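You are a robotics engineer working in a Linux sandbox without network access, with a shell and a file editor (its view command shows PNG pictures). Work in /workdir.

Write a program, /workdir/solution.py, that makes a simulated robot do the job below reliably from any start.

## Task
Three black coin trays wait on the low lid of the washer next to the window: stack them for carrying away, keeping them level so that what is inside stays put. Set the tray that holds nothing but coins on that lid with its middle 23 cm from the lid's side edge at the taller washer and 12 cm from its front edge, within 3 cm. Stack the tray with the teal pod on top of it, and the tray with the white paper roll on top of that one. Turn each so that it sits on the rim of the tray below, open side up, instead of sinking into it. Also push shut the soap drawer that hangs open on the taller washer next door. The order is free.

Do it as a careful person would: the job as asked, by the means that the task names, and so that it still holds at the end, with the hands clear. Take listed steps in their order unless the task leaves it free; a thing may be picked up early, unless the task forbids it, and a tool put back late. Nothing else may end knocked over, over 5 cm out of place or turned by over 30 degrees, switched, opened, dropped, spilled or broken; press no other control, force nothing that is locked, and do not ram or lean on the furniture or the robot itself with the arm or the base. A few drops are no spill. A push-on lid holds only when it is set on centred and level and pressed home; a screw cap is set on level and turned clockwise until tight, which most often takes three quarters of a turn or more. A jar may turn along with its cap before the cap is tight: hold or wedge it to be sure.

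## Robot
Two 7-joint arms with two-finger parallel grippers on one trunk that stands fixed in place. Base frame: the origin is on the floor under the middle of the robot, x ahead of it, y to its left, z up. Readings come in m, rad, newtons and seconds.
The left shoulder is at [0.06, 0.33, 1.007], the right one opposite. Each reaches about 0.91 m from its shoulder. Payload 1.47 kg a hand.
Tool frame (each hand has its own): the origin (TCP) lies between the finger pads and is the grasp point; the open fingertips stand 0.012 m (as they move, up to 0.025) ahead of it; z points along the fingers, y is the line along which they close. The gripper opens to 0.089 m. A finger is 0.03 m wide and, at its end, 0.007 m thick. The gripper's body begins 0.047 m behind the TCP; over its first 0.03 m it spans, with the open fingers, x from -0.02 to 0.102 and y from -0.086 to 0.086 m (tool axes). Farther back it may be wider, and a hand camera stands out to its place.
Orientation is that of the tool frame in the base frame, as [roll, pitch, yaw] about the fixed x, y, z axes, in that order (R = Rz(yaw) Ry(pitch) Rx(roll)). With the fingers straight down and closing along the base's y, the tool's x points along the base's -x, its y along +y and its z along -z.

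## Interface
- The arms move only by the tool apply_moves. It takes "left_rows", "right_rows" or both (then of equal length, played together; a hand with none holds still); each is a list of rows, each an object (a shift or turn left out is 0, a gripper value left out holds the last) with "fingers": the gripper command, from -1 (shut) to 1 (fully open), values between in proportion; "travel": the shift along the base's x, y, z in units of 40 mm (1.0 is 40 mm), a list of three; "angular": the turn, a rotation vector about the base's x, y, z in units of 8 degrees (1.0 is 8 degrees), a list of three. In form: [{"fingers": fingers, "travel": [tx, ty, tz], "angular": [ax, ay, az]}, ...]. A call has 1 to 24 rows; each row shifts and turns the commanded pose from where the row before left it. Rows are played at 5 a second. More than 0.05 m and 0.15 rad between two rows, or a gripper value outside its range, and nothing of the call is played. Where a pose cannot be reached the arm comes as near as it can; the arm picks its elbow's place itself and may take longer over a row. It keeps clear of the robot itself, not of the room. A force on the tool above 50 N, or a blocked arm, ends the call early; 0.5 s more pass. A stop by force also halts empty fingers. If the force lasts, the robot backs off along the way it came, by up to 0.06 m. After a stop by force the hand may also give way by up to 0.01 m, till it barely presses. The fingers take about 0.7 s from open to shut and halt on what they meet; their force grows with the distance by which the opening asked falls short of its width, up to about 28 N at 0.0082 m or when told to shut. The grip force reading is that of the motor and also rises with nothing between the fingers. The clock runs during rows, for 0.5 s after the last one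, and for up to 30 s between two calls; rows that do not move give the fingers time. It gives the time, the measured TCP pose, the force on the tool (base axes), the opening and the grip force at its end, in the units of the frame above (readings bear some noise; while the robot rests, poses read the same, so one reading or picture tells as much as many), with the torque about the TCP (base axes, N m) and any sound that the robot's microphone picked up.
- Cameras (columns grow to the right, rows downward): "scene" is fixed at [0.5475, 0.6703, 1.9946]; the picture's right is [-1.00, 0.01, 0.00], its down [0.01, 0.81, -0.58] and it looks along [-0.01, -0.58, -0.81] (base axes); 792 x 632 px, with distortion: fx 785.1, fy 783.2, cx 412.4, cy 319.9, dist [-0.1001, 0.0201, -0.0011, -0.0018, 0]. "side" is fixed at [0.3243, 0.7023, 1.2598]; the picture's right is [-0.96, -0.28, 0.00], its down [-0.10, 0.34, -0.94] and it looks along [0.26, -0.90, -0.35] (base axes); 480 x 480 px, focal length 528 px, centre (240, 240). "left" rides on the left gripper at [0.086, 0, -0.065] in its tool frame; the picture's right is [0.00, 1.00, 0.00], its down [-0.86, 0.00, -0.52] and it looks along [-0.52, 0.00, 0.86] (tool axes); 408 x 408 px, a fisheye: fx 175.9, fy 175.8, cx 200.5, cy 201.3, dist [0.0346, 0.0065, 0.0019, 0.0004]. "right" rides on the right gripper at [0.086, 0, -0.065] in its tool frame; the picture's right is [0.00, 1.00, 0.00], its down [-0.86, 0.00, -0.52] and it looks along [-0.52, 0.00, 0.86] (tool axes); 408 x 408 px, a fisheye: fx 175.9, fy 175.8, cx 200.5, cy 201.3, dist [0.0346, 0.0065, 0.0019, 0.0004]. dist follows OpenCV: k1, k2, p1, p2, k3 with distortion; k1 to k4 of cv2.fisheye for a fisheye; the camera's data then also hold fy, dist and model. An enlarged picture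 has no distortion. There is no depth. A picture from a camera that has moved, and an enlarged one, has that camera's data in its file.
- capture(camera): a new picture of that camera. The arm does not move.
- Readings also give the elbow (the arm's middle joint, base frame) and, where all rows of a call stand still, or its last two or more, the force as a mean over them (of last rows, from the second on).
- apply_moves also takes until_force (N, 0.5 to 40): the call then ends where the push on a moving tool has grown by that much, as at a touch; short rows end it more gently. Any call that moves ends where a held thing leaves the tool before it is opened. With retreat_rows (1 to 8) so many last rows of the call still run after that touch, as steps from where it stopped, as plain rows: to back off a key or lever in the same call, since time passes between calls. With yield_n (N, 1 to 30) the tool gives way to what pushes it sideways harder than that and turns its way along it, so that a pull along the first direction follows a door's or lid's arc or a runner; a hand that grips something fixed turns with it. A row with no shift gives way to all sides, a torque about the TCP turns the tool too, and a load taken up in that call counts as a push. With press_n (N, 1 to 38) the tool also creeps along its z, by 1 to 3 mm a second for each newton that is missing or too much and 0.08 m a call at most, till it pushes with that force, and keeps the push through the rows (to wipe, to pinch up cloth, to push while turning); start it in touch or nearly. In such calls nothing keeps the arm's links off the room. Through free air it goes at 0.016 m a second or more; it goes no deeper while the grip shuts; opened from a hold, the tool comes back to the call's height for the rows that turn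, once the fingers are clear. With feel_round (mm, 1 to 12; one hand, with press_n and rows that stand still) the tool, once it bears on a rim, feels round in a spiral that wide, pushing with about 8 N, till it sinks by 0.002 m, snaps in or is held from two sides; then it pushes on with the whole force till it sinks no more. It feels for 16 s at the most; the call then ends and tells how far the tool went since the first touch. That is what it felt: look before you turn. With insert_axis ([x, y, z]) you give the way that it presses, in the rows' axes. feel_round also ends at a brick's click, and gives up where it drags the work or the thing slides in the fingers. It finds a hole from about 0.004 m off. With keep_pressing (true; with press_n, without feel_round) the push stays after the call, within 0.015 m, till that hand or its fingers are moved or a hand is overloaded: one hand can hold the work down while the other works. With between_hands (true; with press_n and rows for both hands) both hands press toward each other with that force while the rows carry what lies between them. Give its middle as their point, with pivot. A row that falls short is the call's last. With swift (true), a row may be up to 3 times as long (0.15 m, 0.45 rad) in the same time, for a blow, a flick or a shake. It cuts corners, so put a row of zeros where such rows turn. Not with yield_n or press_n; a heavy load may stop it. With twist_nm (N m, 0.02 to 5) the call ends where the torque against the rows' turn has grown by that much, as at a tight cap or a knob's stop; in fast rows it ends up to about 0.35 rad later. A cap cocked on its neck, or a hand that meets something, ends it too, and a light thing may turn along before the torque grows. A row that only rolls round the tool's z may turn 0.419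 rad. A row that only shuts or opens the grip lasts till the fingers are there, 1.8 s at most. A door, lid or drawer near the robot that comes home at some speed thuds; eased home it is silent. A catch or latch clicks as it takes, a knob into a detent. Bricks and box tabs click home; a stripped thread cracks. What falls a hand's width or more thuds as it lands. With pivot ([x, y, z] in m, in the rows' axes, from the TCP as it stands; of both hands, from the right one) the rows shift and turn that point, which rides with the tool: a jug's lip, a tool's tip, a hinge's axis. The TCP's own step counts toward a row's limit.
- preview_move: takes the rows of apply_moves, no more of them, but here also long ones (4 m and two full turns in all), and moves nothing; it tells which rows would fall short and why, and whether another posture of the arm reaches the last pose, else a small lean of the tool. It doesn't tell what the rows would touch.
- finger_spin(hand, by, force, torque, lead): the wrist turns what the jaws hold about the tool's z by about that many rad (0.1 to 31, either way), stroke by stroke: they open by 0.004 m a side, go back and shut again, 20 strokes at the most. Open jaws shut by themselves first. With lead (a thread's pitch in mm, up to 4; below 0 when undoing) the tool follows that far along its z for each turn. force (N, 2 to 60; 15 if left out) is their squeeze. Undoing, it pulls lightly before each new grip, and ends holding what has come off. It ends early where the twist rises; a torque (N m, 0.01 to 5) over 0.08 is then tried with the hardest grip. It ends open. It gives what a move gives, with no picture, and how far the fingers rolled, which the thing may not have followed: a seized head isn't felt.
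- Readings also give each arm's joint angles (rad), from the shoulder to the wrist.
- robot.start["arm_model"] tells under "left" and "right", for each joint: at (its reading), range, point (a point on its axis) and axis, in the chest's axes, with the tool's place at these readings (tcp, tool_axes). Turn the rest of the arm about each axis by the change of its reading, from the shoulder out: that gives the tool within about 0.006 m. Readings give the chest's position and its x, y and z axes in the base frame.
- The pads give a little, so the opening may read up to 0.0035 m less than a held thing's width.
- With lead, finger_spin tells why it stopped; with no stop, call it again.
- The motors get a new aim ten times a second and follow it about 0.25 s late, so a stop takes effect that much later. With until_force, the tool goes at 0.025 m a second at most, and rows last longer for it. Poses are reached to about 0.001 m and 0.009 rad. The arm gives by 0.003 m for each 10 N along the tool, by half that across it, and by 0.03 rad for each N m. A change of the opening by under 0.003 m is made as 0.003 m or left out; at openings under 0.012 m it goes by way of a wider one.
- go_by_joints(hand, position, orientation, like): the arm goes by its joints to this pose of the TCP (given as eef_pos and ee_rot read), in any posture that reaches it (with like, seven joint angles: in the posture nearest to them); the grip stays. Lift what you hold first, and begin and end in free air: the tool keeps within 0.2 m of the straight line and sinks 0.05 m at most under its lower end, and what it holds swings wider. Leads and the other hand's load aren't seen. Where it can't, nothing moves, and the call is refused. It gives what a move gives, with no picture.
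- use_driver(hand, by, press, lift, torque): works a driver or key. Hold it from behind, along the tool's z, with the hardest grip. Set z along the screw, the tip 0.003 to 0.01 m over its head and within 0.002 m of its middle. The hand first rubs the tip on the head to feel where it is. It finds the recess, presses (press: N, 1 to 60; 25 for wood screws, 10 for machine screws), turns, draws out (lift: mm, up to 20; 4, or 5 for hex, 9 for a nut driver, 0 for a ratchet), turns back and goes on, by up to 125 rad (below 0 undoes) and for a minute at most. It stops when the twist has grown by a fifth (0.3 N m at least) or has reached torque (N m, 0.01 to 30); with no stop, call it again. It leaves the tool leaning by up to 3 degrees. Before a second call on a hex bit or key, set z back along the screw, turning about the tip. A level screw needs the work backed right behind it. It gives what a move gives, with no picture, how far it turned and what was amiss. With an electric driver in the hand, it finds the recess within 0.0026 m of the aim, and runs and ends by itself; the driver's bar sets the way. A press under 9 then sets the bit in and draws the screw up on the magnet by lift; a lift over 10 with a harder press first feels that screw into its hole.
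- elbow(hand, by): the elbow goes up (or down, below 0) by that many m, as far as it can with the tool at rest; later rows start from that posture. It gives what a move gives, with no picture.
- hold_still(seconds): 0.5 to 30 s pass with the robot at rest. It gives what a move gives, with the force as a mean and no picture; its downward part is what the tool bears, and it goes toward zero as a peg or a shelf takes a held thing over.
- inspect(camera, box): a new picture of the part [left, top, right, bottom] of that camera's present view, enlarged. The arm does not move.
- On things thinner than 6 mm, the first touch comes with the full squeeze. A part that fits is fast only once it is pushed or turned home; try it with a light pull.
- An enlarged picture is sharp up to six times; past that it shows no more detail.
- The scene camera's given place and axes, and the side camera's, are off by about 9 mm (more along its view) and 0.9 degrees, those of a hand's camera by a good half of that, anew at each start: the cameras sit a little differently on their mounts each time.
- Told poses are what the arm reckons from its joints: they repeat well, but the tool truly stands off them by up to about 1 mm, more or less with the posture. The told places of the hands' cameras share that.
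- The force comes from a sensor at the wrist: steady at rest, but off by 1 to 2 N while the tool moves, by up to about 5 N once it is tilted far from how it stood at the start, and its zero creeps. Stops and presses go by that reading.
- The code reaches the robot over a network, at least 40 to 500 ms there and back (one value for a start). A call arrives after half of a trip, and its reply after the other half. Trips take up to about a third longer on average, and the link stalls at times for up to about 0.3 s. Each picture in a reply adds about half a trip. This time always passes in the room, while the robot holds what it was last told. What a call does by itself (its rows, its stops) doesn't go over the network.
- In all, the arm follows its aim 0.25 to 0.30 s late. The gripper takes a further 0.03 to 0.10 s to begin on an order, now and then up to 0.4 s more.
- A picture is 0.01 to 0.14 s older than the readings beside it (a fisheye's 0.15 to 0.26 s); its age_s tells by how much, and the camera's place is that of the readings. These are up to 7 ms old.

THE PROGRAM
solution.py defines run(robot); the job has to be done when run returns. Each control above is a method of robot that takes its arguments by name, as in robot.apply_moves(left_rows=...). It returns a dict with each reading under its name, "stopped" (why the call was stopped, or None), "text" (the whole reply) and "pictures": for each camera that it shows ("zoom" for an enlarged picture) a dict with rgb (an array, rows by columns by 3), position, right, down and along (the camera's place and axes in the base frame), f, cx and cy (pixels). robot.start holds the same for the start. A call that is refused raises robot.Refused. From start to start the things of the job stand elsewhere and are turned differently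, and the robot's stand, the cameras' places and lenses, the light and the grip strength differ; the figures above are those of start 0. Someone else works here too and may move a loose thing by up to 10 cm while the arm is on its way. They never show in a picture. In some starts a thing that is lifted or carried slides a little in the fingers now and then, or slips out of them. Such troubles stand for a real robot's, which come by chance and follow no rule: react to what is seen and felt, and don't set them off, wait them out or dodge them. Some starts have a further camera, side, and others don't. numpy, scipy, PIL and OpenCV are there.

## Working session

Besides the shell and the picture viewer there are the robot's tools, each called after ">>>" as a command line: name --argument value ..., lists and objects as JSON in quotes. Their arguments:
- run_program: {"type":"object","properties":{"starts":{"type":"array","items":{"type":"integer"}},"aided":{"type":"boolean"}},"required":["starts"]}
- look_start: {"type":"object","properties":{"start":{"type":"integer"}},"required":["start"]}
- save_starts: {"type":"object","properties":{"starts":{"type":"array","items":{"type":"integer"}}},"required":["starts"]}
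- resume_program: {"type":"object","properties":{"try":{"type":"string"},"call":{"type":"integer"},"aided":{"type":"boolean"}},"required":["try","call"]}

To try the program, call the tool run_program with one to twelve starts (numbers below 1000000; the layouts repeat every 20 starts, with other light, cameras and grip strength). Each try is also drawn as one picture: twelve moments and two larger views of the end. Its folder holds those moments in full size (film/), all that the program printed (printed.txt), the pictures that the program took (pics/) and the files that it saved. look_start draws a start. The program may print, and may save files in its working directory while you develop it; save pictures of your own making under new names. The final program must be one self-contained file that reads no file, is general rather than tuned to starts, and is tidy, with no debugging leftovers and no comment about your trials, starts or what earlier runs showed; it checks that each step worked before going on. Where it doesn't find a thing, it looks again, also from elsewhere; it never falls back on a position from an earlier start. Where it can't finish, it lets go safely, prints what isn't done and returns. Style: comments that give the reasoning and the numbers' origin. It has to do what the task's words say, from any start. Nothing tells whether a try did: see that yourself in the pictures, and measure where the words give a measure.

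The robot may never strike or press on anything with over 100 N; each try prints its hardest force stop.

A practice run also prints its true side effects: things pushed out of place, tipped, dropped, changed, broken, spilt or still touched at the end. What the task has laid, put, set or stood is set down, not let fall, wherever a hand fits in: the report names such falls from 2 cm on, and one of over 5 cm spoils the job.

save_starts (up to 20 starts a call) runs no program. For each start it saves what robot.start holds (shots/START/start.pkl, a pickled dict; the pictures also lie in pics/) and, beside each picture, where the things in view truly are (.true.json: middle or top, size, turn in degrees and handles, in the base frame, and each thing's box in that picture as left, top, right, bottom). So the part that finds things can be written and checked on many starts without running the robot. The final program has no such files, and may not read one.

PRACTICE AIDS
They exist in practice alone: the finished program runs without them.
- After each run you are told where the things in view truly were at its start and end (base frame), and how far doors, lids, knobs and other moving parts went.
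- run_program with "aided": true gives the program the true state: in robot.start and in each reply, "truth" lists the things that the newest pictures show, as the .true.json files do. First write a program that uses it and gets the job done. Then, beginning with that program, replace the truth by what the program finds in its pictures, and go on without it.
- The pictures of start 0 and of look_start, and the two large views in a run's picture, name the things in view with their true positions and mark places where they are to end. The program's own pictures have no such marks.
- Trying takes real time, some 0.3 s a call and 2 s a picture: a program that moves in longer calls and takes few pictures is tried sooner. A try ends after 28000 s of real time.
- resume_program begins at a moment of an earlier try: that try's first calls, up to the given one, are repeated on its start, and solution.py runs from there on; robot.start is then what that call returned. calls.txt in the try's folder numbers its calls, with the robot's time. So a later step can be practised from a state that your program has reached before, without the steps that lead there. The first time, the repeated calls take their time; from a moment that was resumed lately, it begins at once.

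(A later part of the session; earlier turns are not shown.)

```bash
cd /workdir; mkdir -p dev; cat > dev/truth.py <<'E'
import pickle,json,glob,numpy as np
def load(i):
    s=pickle.load(open(f'/workdir/shots/{i}/start.pkl','rb'))
    T={}
    for f in glob.glob(f'/workdir/shots/{i}/pics/*.true.json'):
        for x in json.load(open(f))['things']:
            n=x['name']
            if n in('quarter','dollar coin'): T.setdefault('coins',{})[tuple(x['centre'])]=x
            else: T[n]=x
    return s,T
E
python3 -c "
import sys; sys.path.insert(0,'dev')
from truth import *
names=set()
for i in range(20):
    s,T=load(i)
    names|=set(T)
    lid=T.get('washer 4 lid')
    a=np.radians(lid['yaw']+90); ex=np.array([np.cos(a),np.sin(a)]); ey=np.array([-ex[1],ex[0]])
    o=np.array(lid['top'][:2])-0.12*ex+0.3*ey
    def L(p): d=np.array(p[:2])-o; return (round(d@ex,3),round(d@ey,3))
    print(i,'side' in s['pictures'],'lid',lid['top'],lid['size'],lid['yaw'],'o',o.round(3),[(L(T[f'washer {k} coin tray']['centre']),T[f'washer {k} coin tray']['yaw']-lid['yaw']) if f'washer {k} coin tray' in T else None for k in (1,2,3)],'dr',L(T['washer 3 soap drawer']['handles'][0]),T['washer 3 soap drawer']['now'])
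    print('     L',s['left_eef_pos'],s['left_ee_rot'],'R',s['right_eef_pos'],s['right_ee_rot'],'cam',s['pictures']['scene']['position'],s['pictures']['scene']['f'],s['pictures']['scene']['rgb'].shape)
print(names)
" | sed 's/np.float64//g'
```

```text
0 True lid [0.74, -0.211, 0.905] [0.6, 0.24] -90.0 o [0.62  0.089] [(((0.098), (-0.08)), 0.0), (((0.11), (-0.309)), 0.0), (((0.11), (-0.459)), 0.0)] dr ((-0.145), (0.118)) 0.1
     L [0.3745, 0.1143, 1.1726] [3.141, 0.002, 3.141] R [0.3354, -0.2025, 1.23] [3.14, 0.0, 3.14] cam [0.5475 0.6703 1.9946] 785.1 (632, 792, 3)
1 True lid [0.69, -0.161, 0.905] [0.6, 0.24] -90.0 o [0.57  0.139] [(((0.121), (0.0)), 0.0), (((0.11), (-0.309)), 0.0), (((0.11), (-0.459)), 0.0)] dr ((-0.145), (0.118)) 0.1
     L [0.3485, 0.6076, 1.1922] [-3.141, 0.0, 3.141] R [0.3588, -0.1563, 1.1875] [-3.14, 0.0, -3.141] cam [ 0.6488 -0.2136  2.0269] 426.6 (632, 792, 3)
2 True lid [0.69, -0.161, 0.905] [0.6, 0.24] -90.0 o [0.57  0.139] [(((0.109), (-0.052)), 0.0), (((0.11), (-0.309)), 0.0), (((0.11), (-0.459)), 0.0)] dr ((-0.145), (0.118)) 0.1
     L [0.3565, 0.1616, 1.2346] [3.14, 0.0, 3.14] R [0.3728, -0.1228, 1.2075] [-3.14, 0.004, 3.14] cam [ 0.7908 -0.135   1.8949] 594.1 (632, 792, 3)
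3 True lid [0.74, -0.111, 0.905] [0.6, 0.24] -90.0 o [0.62  0.189] [(((0.092), (-0.035)), 0.0), (((0.11), (-0.309)), 0.0), (((0.11), (-0.459)), 0.0)] dr ((-0.145), (0.118)) 0.1
     L [0.3314, 0.6244, 1.1589] [-3.142, 0.0, 3.141] R [0.3815, -0.0889, 1.1449] [-3.14, 0.002, 3.141] cam [-0.2192  0.8553  1.8574] 785.1 (632, 792, 3)
4 True lid [0.41, -0.566, 0.905] [0.6, 0.24] -135.0 o [ 0.537 -0.269] [(((0.094), (-0.069)), 0.0), (((0.11), (-0.31)), 0.0), (((0.11), (-0.46)), 0.0)] dr ((-0.145), (0.118)) 0.1
     L [0.3203, -0.0017, 1.2067] [3.142, 0.0, 3.142] R [0.4119, -0.4253, 1.2019] [-3.14, 0.0, -3.138] cam [0.4828 0.2795 1.6156] 703.4 (632, 792, 3)
5 True lid [0.69, -0.161, 0.905] [0.6, 0.24] -90.0 o [0.57  0.139] [(((0.121), (-0.046)), 0.0), (((0.11), (-0.309)), 0.0), (((0.11), (-0.459)), 0.0)] dr ((-0.145), (0.118)) 0.1
     L [0.3577, 0.1593, 1.1553] [-3.141, 0.0, -3.141] R [0.36, -0.1537, 1.1697] [-3.138, 0.0, -3.14] cam [0.5789 0.4759 1.7246] 683.8 (632, 792, 3)
6 True lid [0.374, -0.602, 0.905] [0.6, 0.24] -135.0 o [ 0.501 -0.305] [(((0.092), (-0.069)), 0.0), (((0.11), (-0.308)), 0.0), (((0.11), (-0.458)), 0.0)] dr ((-0.145), (0.118)) 0.1
     L [0.3165, -0.0489, 1.1522] [3.141, 0.0, 3.142] R [0.3767, -0.54, 1.144] [3.142, 0.0, 3.142] cam [0.3753 0.13   1.7279] 647.0 (632, 792, 3)
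7 True lid [0.69, -0.211, 0.905] [0.6, 0.24] -90.0 o [0.57  0.089] [(((0.122), (-0.043)), 0.0), (((0.11), (-0.309)), 0.0), (((0.11), (-0.459)), 0.0)] dr ((-0.145), (0.118)) 0.1
     L [0.3823, 0.086, 1.2129] [-3.142, 0.0, 3.141] R [0.3541, -0.1675, 1.211] [3.142, 0.0, 3.141] cam [0.6162 0.4472 1.7211] 704.2 (632, 792, 3)
8 True lid [0.69, -0.111, 0.905] [0.6, 0.24] -90.0 o [0.57  0.189] [(((0.109), (-0.032)), 0.0), (((0.11), (-0.309)), 0.0), (((0.11), (-0.459)), 0.0)] dr ((-0.145), (0.118)) 0.1
     L [0.3568, 0.1629, 1.2277] [-3.141, 0.0, -3.139] R [0.3724, -0.1196, 1.1561] [-3.138, -0.002, -3.142] cam [0.1986 0.5518 1.5997] 597.9 (632, 792, 3)
9 True lid [0.374, -0.602, 0.905] [0.6, 0.24] -135.0 o [ 0.501 -0.305] [(((0.124), (-0.077)), 0.0), (((0.11), (-0.308)), 0.0), (((0.11), (-0.458)), 0.0)] dr ((-0.145), (0.118)) 0.1
     L [0.3161, -0.0504, 1.175] [-3.142, 0.0, 3.141] R [0.3805, -0.3921, 1.1884] [-3.141, -0.002, -3.14] cam [ 0.8398 -0.0619  1.6589] 680.0 (632, 792, 3)
10 True lid [0.41, -0.566, 0.905] [0.6, 0.24] -135.0 o [ 0.537 -0.269] [(((0.107), (-0.004)), 0.0), (((0.11), (-0.31)), 0.0), (((0.11), (-0.46)), 0.0)] dr ((-0.145), (0.118)) 0.1
     L [0.3161, -0.0524, 1.2107] [-3.141, 0.0, -3.14] R [0.3058, -0.4025, 1.1669] [3.141, 0.002, 3.142] cam [0.5601 0.1219 1.7212] 602.3 (632, 792, 3)
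11 True lid [0.69, -0.211, 0.905] [0.6, 0.24] -90.0 o [0.57  0.089] [(((0.099), (-0.024)), 0.0), (((0.11), (-0.309)), 0.0), (((0.11), (-0.459)), 0.0)] dr ((-0.145), (0.118)) 0.1
     L [0.3701, 0.1282, 1.2076] [-3.142, 0.0, 3.14] R [0.3408, -0.193, 1.2051] [3.142, 0.0, -3.141] cam [0.2819 0.3875 1.7222] 574.4 (632, 792, 3)
12 True lid [0.339, -0.637, 0.905] [0.6, 0.24] -135.0 o [ 0.466 -0.34 ] [(((0.101), (-0.063)), 0.0), (((0.109), (-0.309)), 0.0), (((0.109), (-0.459)), 0.0)] dr ((-0.145), (0.118)) 0.1
     L [0.3155, -0.0558, 1.2021] [3.142, 0.0, -3.141] R [0.3563, -0.4854, 1.1755] [-3.141, 0.0, -3.14] cam [0.462  0.2582 1.5443] 683.9 (632, 792, 3)
13 True lid [0.69, -0.211, 0.905] [0.6, 0.24] -90.0 o [0.57  0.089] [(((0.105), (-0.042)), 0.0), (((0.11), (-0.309)), 0.0), (((0.11), (-0.459)), 0.0)] dr ((-0.145), (0.118)) 0.1
     L [0.3808, 0.091, 1.2328] [-3.141, 0.0, -3.141] R [0.3588, -0.1567, 1.2075] [3.142, 0.0, -3.141] cam [ 0.6621 -0.3115  1.9127] 530.6 (632, 792, 3)
14 True lid [0.69, -0.211, 0.905] [0.6, 0.24] -90.0 o [0.57  0.089] [(((0.093), (-0.043)), 0.0), (((0.11), (-0.309)), 0.0), (((0.11), (-0.459)), 0.0)] dr ((-0.145), (0.118)) 0.1
     L [0.3646, 0.142, 1.2171] [3.14, -0.002, -3.142] R [0.3425, -0.1902, 1.1741] [-3.142, 0.0, 3.141] cam [0.4374 0.604  2.0409] 785.1 (632, 792, 3)
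15 True lid [0.339, -0.637, 0.905] [0.6, 0.24] -135.0 o [ 0.466 -0.34 ] [(((0.101), (-0.052)), 0.0), (((0.109), (-0.309)), 0.0), (((0.109), (-0.459)), 0.0)] dr ((-0.145), (0.118)) 0.1
     L [0.3178, -0.0394, 1.1593] [3.141, 0.0, -3.141] R [0.3997, -0.4121, 1.1767] [3.142, 0.0, 3.142] cam [ 0.7238 -0.0987  1.7375] 702.0 (632, 792, 3)
16 True lid [0.74, -0.111, 0.905] [0.6, 0.24] -90.0 o [0.62  0.189] [(((0.091), (-0.039)), 0.0), (((0.11), (-0.309)), 0.0), (((0.11), (-0.459)), 0.0)] dr ((-0.145), (0.118)) 0.1
     L [0.352, 0.1717, 1.2261] [3.142, 0.0, -3.142] R [0.3622, -0.1485, 1.1515] [-3.141, 0.0, 3.14] cam [0.4004 0.5001 1.7115] 601.0 (632, 792, 3)
17 True lid [0.74, -0.111, 0.905] [0.6, 0.24] -90.0 o [0.62  0.189] [(((0.116), (-0.017)), 0.0), (((0.11), (-0.309)), 0.0), (((0.11), (-0.459)), 0.0)] dr ((-0.145), (0.118)) 0.1
     L [0.3455, 0.1841, 1.1914] [3.141, 0.0, 3.14] R [0.3797, -0.0958, 1.2167] [-3.142, 0.0, 3.14] cam [-0.126   0.8254  2.2257] 785.1 (632, 792, 3)
18 True lid [0.74, -0.111, 0.905] [0.6, 0.24] -90.0 o [0.62  0.189] [(((0.093), (-0.045)), 0.0), (((0.11), (-0.309)), 0.0), (((0.11), (-0.459)), 0.0)] dr ((-0.145), (0.118)) 0.1
     L [0.3395, 0.1955, 1.1953] [3.14, 0.0, -3.14] R [0.3696, -0.1282, 1.2226] [3.14, 0.0, 3.142] cam [0.4993 0.5443 1.695 ] 630.5 (632, 792, 3)
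19 True lid [0.74, -0.111, 0.905] [0.6, 0.24] -90.0 o [0.62  0.189] [(((0.129), (-0.015)), 0.0), (((0.11), (-0.309)), 0.0), (((0.11), (-0.459)), 0.0)] dr ((-0.145), (0.118)) 0.1
     L [0.3276, 0.2147, 1.184] [3.141, 0.0, -3.141] R [0.3653, -0.1414, 1.1753] [3.141, 0.0, -3.141] cam [0.3835 0.164  1.8752] 726.1 (632, 792, 3)
{'washer 4 warm key', 'detergent pod', 'washer 3 quick key', 'washer 3 warm key', 'washer 3 soap drawer', 'ticket roll', 'washer 3 stop key', 'washer 3 hot key', 'washer 3 gentle key', 'washer 3 coin tray', 'coins', 'washer 4 start key', 'washer 1 coin tray', 'washer 3 normal key', 'washer 4 cold key', 'washer 3 vault lock', 'washer 4 stop key', 'washer 3 cold key', 'washer 2 coin tray', 'washer 3 start key', 'washer 4 lid', 'washer 4 hot key', 'washer 4 quick key', 'washer 3 rinse key'}
```

```bash
cd /workdir; python3 -c "
import cv2,numpy as np
for k in range(4):
    ims=[]
    for i in range(k*6,min(20,k*6+6)):
        im=cv2.imread(f'shots/{i}/pics/000_scene.png'); im=cv2.resize(im,(660,527)); cv2.putText(im,str(i),(10,30),0,1,(0,255,255),2); ims.append(im)
    while len(ims)<6: ims.append(ims[0]*0)
    cv2.imwrite(f'dev/m{k}.png',np.vstack([np.hstack(ims[:3]),np.hstack(ims[3:])]))
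"
```

```text
(no output)
```

View /workdir/dev/m0.png

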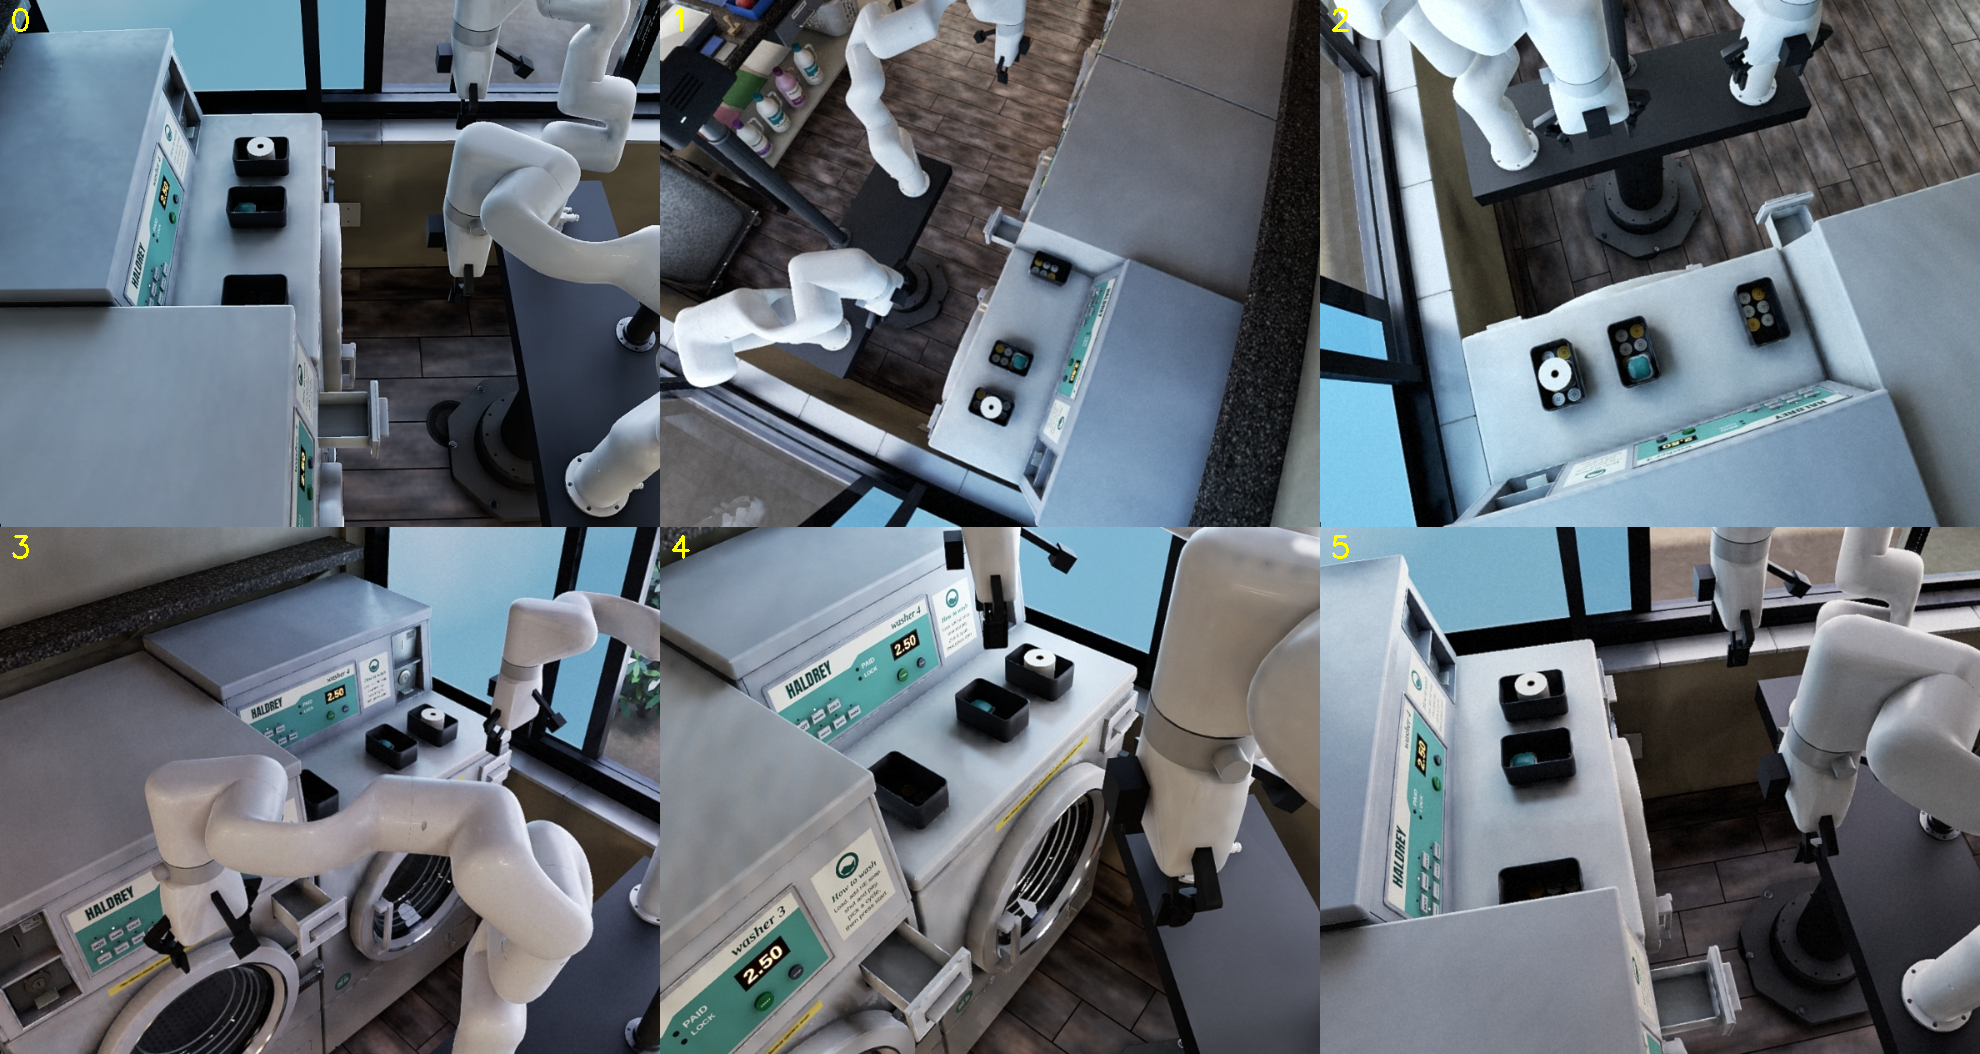

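View /workdir/dev/m1.png

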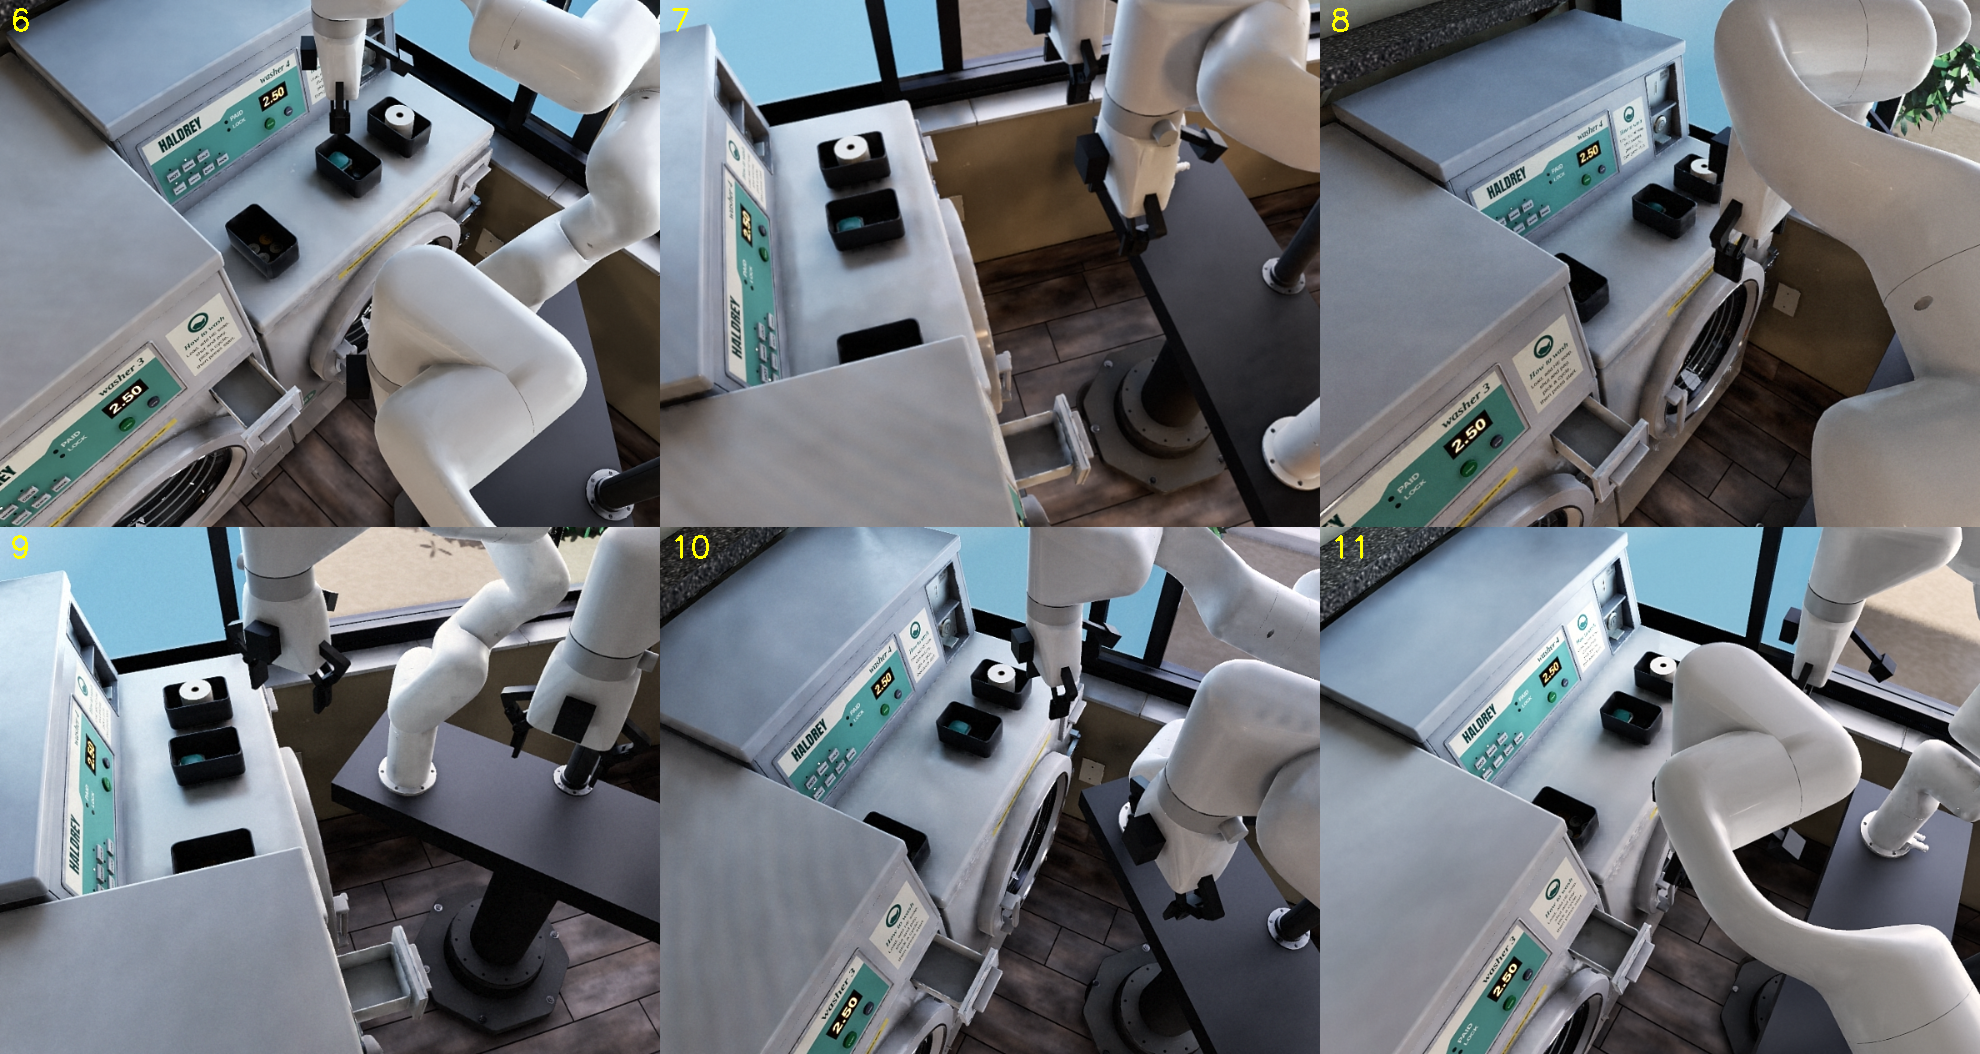

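View /workdir/dev/m2.png

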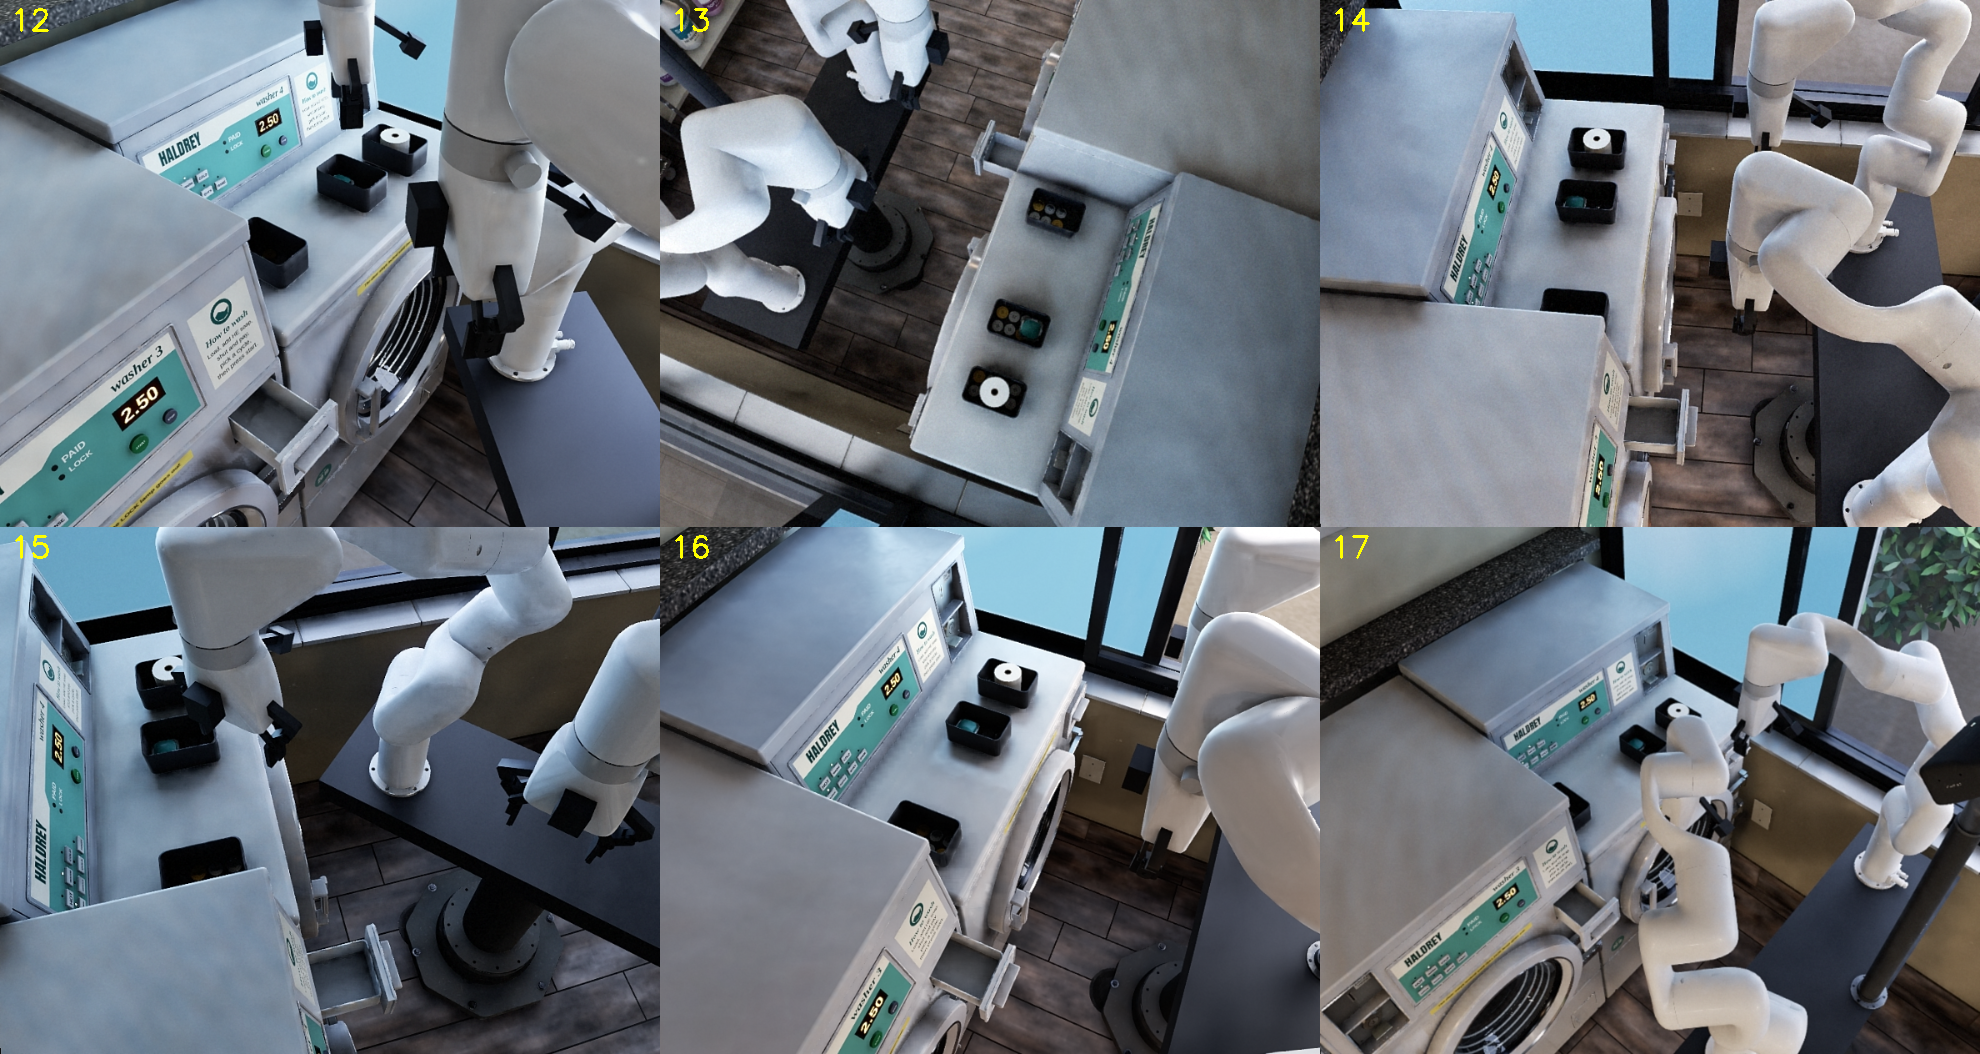

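```bash
cd /workdir; python3 -c "
import cv2,numpy as np
ims=[]
for i in [0,1,3,4,6,10,12,13,17,19]:
    im=cv2.imread(f'shots/{i}/pics/000_right.png'); cv2.putText(im,str(i),(10,30),0,1,(0,255,255),2); ims.append(im)
cv2.imwrite(f'dev/m0.png',np.vstack([np.hstack(ims[:5]),np.hstack(ims[5:])]))
ims=[]
for i in [0,1,3,4,6,10,12,13]:
    im=cv2.imread(f'shots/{i}/pics/000_side.png'); cv2.putText(im,str(i),(10,30),0,1,(0,255,255),2); ims.append(im)
cv2.imwrite(f'dev/m1.png',np.vstack([np.hstack(ims[:4]),np.hstack(ims[4:])]))
"
```

```text
(no output)
```

View /workdir/dev/m0.png

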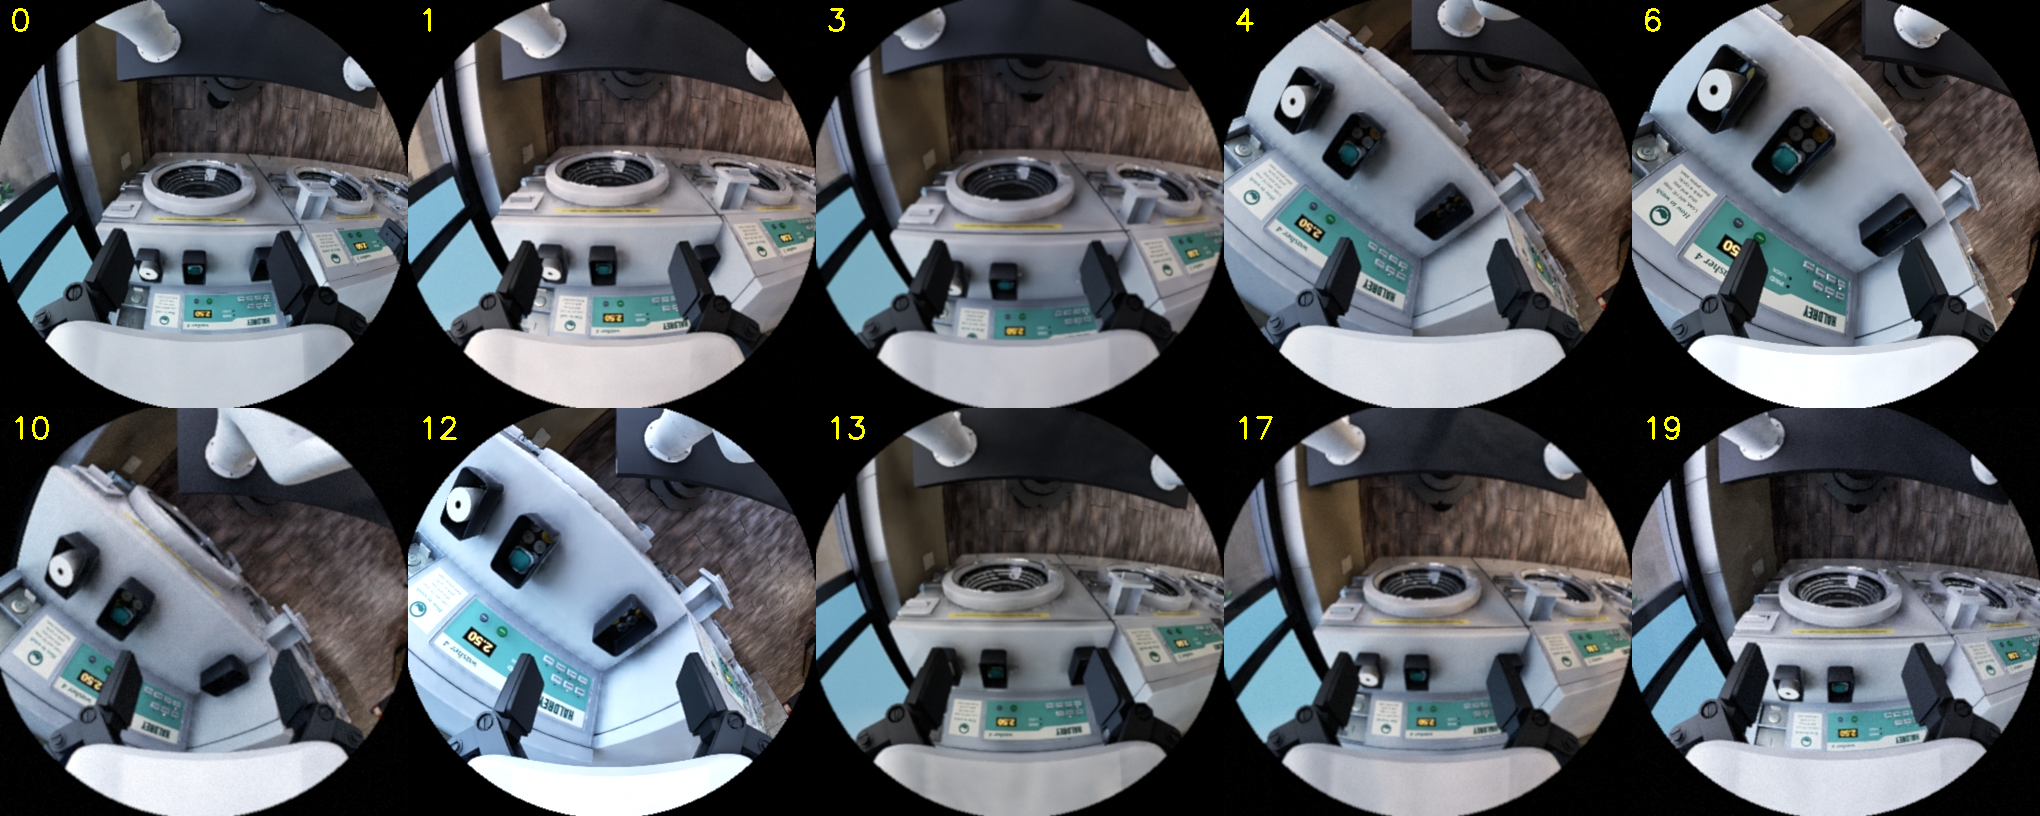

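View /workdir/dev/m1.png

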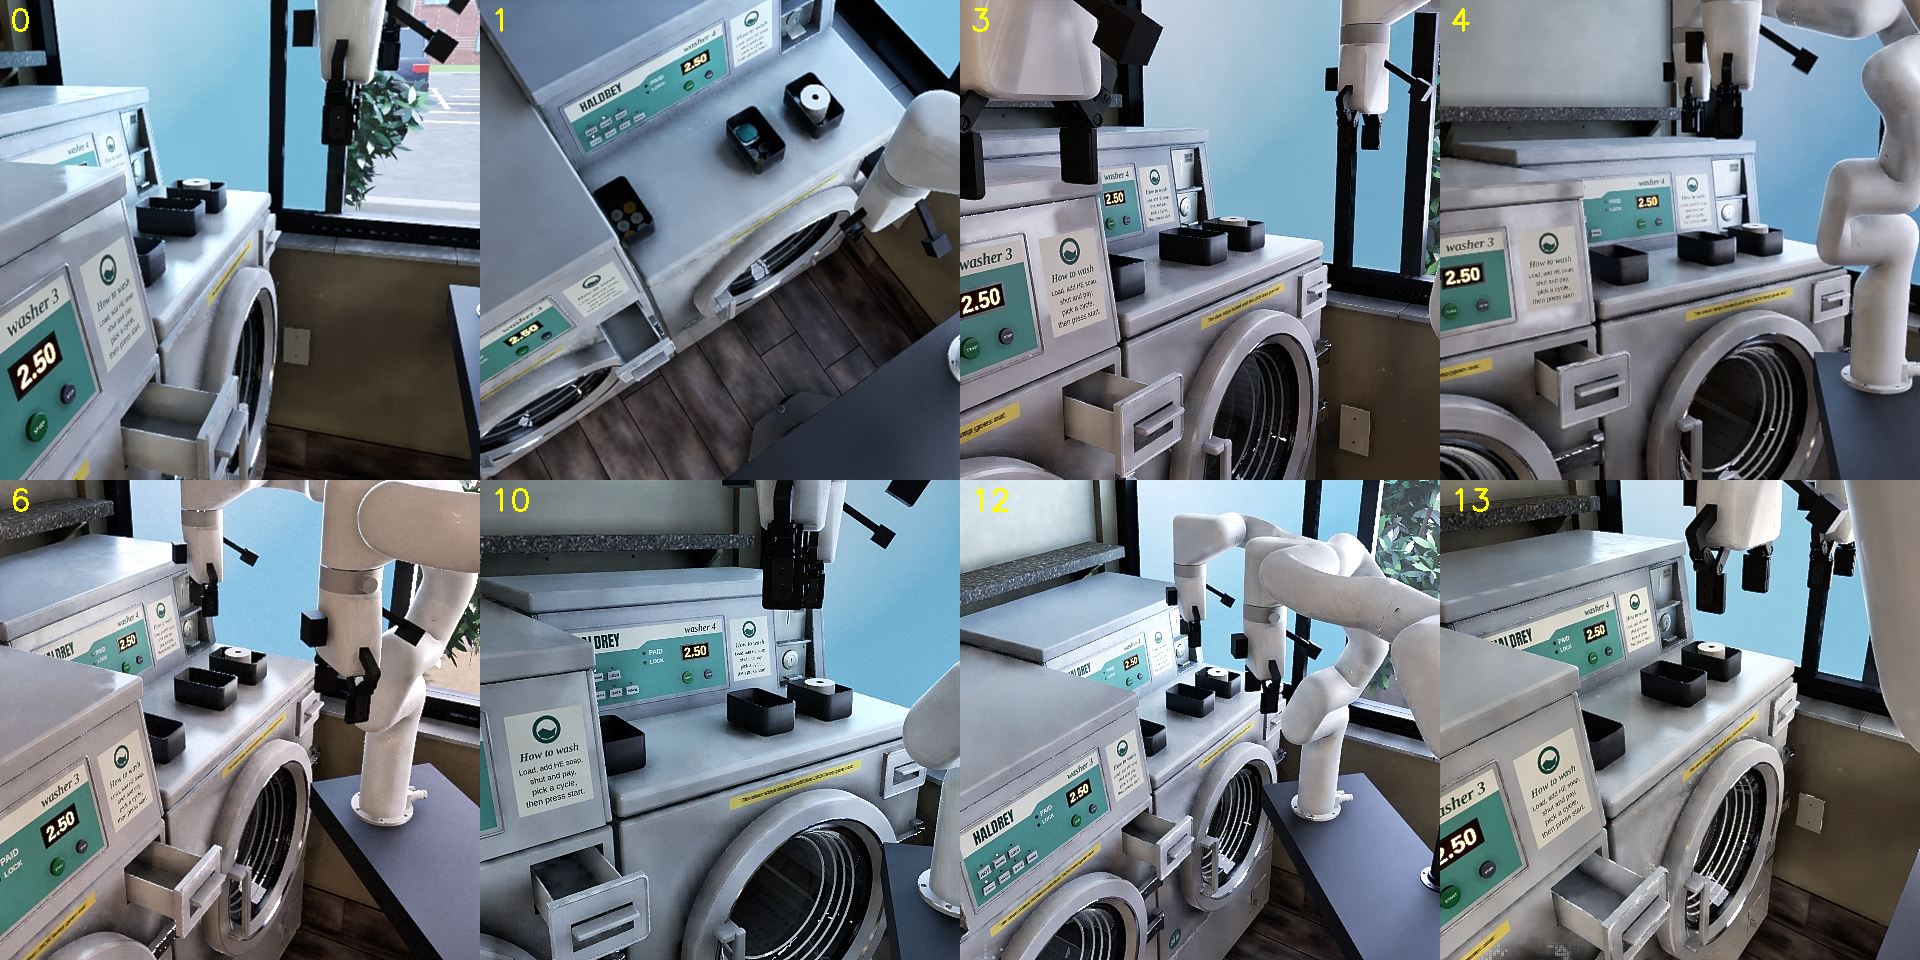

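```bash
cd /workdir; cat > dev/lib0.py <<'E'
import numpy as np, pickle, cv2
from scipy.spatial.transform import Rotation as Rot
class B:
    def __init__(s, robot):
        s.r=robot; s.last=robot.start; s.n=0
    def pose(s,h):
        return np.array(s.last[h+'_eef_pos']), Rot.from_euler('xyz',s.last[h+'_ee_rot'])
    def go(s,h,p,R=None,step=0.04,ang=0.13,fingers=None,**kw):
        p0,R0=s.pose(h); R=R if R is not None else R0
        d=np.array(p)-p0; w=(R*R0.inv()).as_rotvec()
        n=max(1,int(np.ceil(max(np.linalg.norm(d)/step,np.linalg.norm(w)/ang))))
        row={'travel':(d/n/0.04).tolist(),'angular':(np.degrees(w)/n/8).tolist()}
        if fingers is not None: row['fingers']=fingers
        while n>0:
            k=min(n,24); n-=k
            s.last=s.r.apply_moves(**{h+'_rows':[row]*k},**kw)
            if s.last['stopped']: break
        p1,R1=s.pose(h)
        print('go',h,np.round(p,4),'->',p1,'rot err',round(float((R1*R.inv()).magnitude()),4),s.last['stopped'],s.last[h+'_wrist_force'],'t',s.last['time'],list(s.last.get('pictures',{})))
        return s.last
    def save(s,name,rep):
        pickle.dump(rep,open(name+'.pkl','wb'))
def down(yaw,pitch=0):
    return Rot.from_euler('z',yaw,degrees=True)*Rot.from_euler('y',pitch,degrees=True)*Rot.from_euler('xyz',[np.pi,0,np.pi])
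E
cat dev/lib0.py > solution.py; cat >> solution.py <<'E'
def run(robot):
    b=B(robot)
    print(robot.start['truth'] if 'truth' in robot.start else None)
    r=robot.inspect(camera='side',box=[380,180,480,280]); print(r['text']); b.save('z0',r)
    r=b.go('right',[0.70,-0.17,1.15],down(0)); print(r['text']); print(r.keys())
    r=robot.capture(camera='right'); print(r['text']); b.save('c0',r)
    r=robot.inspect(camera='right',box=[130,130,270,270]); print(r['text']); b.save('z1',r)
    print({k:(v if k!='rgb' else v.shape) for k,v in r['pictures']['zoom'].items()})
    r=b.go('right',[0.70,-0.17,1.03],down(0))
    r=robot.capture(camera='right'); b.save('c1',r)
    r=robot.inspect(camera='right',box=[110,110,290,290]); b.save('z2',r)
    r=b.go('right',[0.70,-0.32,1.03],down(0))
    r=robot.inspect(camera='right',box=[110,110,290,290]); b.save('z3',r)
    r=robot.inspect(camera='side',box=[200,0,480,280]); b.save('z4',r)
    r=robot.inspect(camera='scene',box=[300,380,480,540]); b.save('z5',r)
E
```

```text
(no output)
```

>>> run_program --starts '[1]' --aided true

```text
start 1: the program ran to its end; ended at 9 s after 11 calls; force stops 0; side effects: none; picture: runs/002_start1/film.png
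truly, at the start (base frame, m): washer 1 coin tray middle [0.691, 0.139, 0.933], turned -90.0 degrees; washer 4 lid top [0.69, -0.161, 0.905], turned -90.0 degrees; washer 2 coin tray middle [0.68, -0.17, 0.933], turned -90.0 degrees; washer 3 coin tray middle [0.68, -0.32, 0.933], turned -90.0 degrees; washer 3 soap drawer middle [0.506, 0.257, 0.794], slid to 0.1 (shut 0.0, open 0.15); washer 3 cold key middle [0.561, 0.594, 0.959], slid to -0.0 (shut 0.0, open 0.003); washer 3 warm key middle [0.561, 0.628, 0.959], slid to -0.0 (shut 0.0, open 0.003); washer 3 hot key middle [0.561, 0.662, 0.959], slid to -0.0 (shut 0.0, open 0.003); washer 3 quick key middle [0.556, 0.594, 0.927], slid to -0.0 (shut 0.0, open 0.003); washer 3 gentle key middle [0.556, 0.628, 0.927], slid to -0.0 (shut 0.0, open 0.003); washer 3 rinse key middle [0.556, 0.56, 0.927], slid to -0.0 (shut 0.0, open 0.003); washer 3 normal key middle [0.556, 0.662, 0.927], slid to -0.0 (shut 0.0, open 0.003); washer 3 start key middle [0.557, 0.435, 0.934], slid to -0.0 (shut 0.0, open 0.003); washer 3 vault lock middle [0.59, 0.775, 0.93], turned to 0.0 degrees (shut 0.0, open 90.0); dollar coin middle [0.638, -0.154, 0.91], turned 17.0 degrees; quarter middle [0.638, -0.186, 0.91], turned -57.0 degrees
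truly, at the end (base frame, m): washer 1 coin tray middle [0.691, 0.139, 0.933], turned -90.0 degrees; washer 4 lid top [0.69, -0.161, 0.905], turned -90.0 degrees; washer 2 coin tray middle [0.68, -0.17, 0.933], turned -90.0 degrees; washer 3 coin tray middle [0.68, -0.32, 0.933], turned -90.0 degrees; washer 3 soap drawer middle [0.506, 0.257, 0.794], slid to 0.1 (shut 0.0, open 0.15); ticket roll middle [0.68, -0.32, 0.939], turned -90.0 degrees; quarter middle [0.666, -0.336, 0.91], turned -33.0 degrees; quarter middle [0.666, -0.304, 0.91], turned 66.0 degrees; dollar coin middle [0.638, -0.304, 0.91], turned -5.0 degrees; quarter middle [0.638, -0.336, 0.91], turned 120.0 degrees; dollar coin middle [0.694, -0.186, 0.91], turned -36.0 degrees; quarter middle [0.666, -0.185, 0.91], turned -70.0 degrees; detergent pod middle [0.71, -0.17, 0.92], turned -90.0 degrees; quarter middle [0.638, -0.186, 0.91], turned -57.0 degrees; quarter middle [0.694, -0.154, 0.91], turned 147.0 degrees; quarter middle [0.722, -0.155, 0.91], turned 151.0 degrees
truly, parts that move: washer 3 soap drawer slides from 0 (shut) to 150 (open) mm: 100 at the start, 100 to 100 on the way, 100 at the end; washer 3 cold key slides from 0 (shut) to 3 (open) mm: -0 at the start, -0 to -0 on the way, -0 at the end; washer 3 warm key slides from 0 (shut) to 3 (open) mm: -0 at the start, -0 to -0 on the way, -0 at the end; washer 3 hot key slides from 0 (shut) to 3 (open) mm: -0 at the start, -0 to -0 on the way, -0 at the end; washer 3 quick key slides from 0 (shut) to 3 (open) mm: -0 at the start, -0 to -0 on the way, -0 at the end; washer 3 gentle key slides from 0 (shut) to 3 (open) mm: -0 at the start, -0 to -0 on the way, -0 at the end; washer 3 rinse key slides from 0 (shut) to 3 (open)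 mm: -0 at the start, -0 to -0 on the way, -0 at the end; washer 3 normal key slides from 0 (shut) to 3 (open) mm: -0 at the start, -0 to -0 on the way, -0 at the end
entre': [0.59, 0.775, 0.93], 'moves': 'turns', 'axis': [1.0, 0.0, 0.0], 'pivot': [0.577, 0.775, 0.93], 'now': 0.0, 'shut_open': [0.0, 90.0]}, {'name': 'dollar coin', 'centre': [0.638, -0.154, 0.91], 'size': [0.026, 0.026, 0.002], 'yaw': 17.0, 'tilt': 0, 'foot_top_z': [0.909, 0.911]}, {'name': 'quarter', 'centre': [0.638, -0.186, 0.91], 'size': [0.024, 0.024, 0.002], 'yaw': -57.0, 'tilt': 0, 'foot_top_z': [0.909, 0.911]}]
4.80 times; it has an f, cx and cy of its own
go right [ 0.7  -0.17  1.15] -> [ 0.6252 -0.1667  1.1571] rot err 0.0044 None [-0.1, -0.1, -0.1] t 3.1 []
time: 3.1
left_eef_pos: [0.3485, 0.6076, 1.1922]
left_ee_rot: [-3.141, 0.0, 3.141]
left_wrist_force: [0.0, 0.0, 0.1]
left_torque: [0.01, 0.01, 0.0]
left_gripper_width: 0.0888
left_finger_force: 0.2
left_joint angles: [-0.632, -0.178, -0.113, 1.578, -0.021, 1.74, 2.395]
left_elbow: [0.056, 0.3339, 1.305]
right_eef_pos: [0.6252, -0.1667, 1.1571]
right_ee_rot: [-3.138, -0.002, -3.14]
right_wrist_force: [-0.1, -0.1, -0.1]
right_torque: [0.03, 0.0, 0.0]
right_gripper_width: 0.0888
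right_finger_force: 0.0
right_joint angles: [0.436, 0.747, -0.597, 0.431, 0.435, 2.019, -2.972]
right_elbow: [0.2821, -0.2591, 1.193]
right hand out of reach, approached as far as the arm can: row 8 (row 8: the arm is stretched; short by 0.037 m and 0.0 rad)
right joints allow a turn about the tool's z of: [6.109, 0.0]
chest position: [-0.0001, 0.0, 1.0071]
chest axes: [[1.0, 0.0, 0.0], [0.0, 1.0, 0.0], [0.0, 0.0, 1.0]]
dict_keys(['stopped', 'text', 'time', 'left_eef_pos', 'left_ee_rot', 'left_wrist_force', 'left_torque', 'left_gripper_width', 'left_finger_force', 'left_joint angles', 'left_elbow', 'right_eef_pos', 'right_ee_rot', 'right_wrist_force', 'right_torque', 'right_gripper_width', 'right_finger_force', 'right_joint angles', 'right_elbow', 'right hand out of reach, approached as far as the arm can', "right joints allow a turn about the tool's z of", 'chest position', 'chest axes', 'truth', 'pictures'])
taken
2.63 times; it has an f, cx and cy of its own
{'position': array([ 0.5382, -0.1666,  1.2223]), 'right': array([-6.e-04,  1.e+00, -2.e-03]), 'down': array([0.856 , 0.0015, 0.5171]), 'along': array([ 0.5171, -0.0014, -0.856 ]), 'f': 463.0, 'cx': 205.5, 'cy': 208.0, 'age_s': 0.212, 'rgb': (408, 408, 3)}
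go right [ 0.7  -0.17  1.03] -> [ 0.7003 -0.1705  1.0293] rot err 0.0023 None [0.3, -0.2, -0.1] t 5.6 []
go right [ 0.7  -0.32  1.03] -> [ 0.7    -0.3202  1.0307] rot err 0.0016 None [-0.4, 0.2, -0.1] t 8.0 []
```

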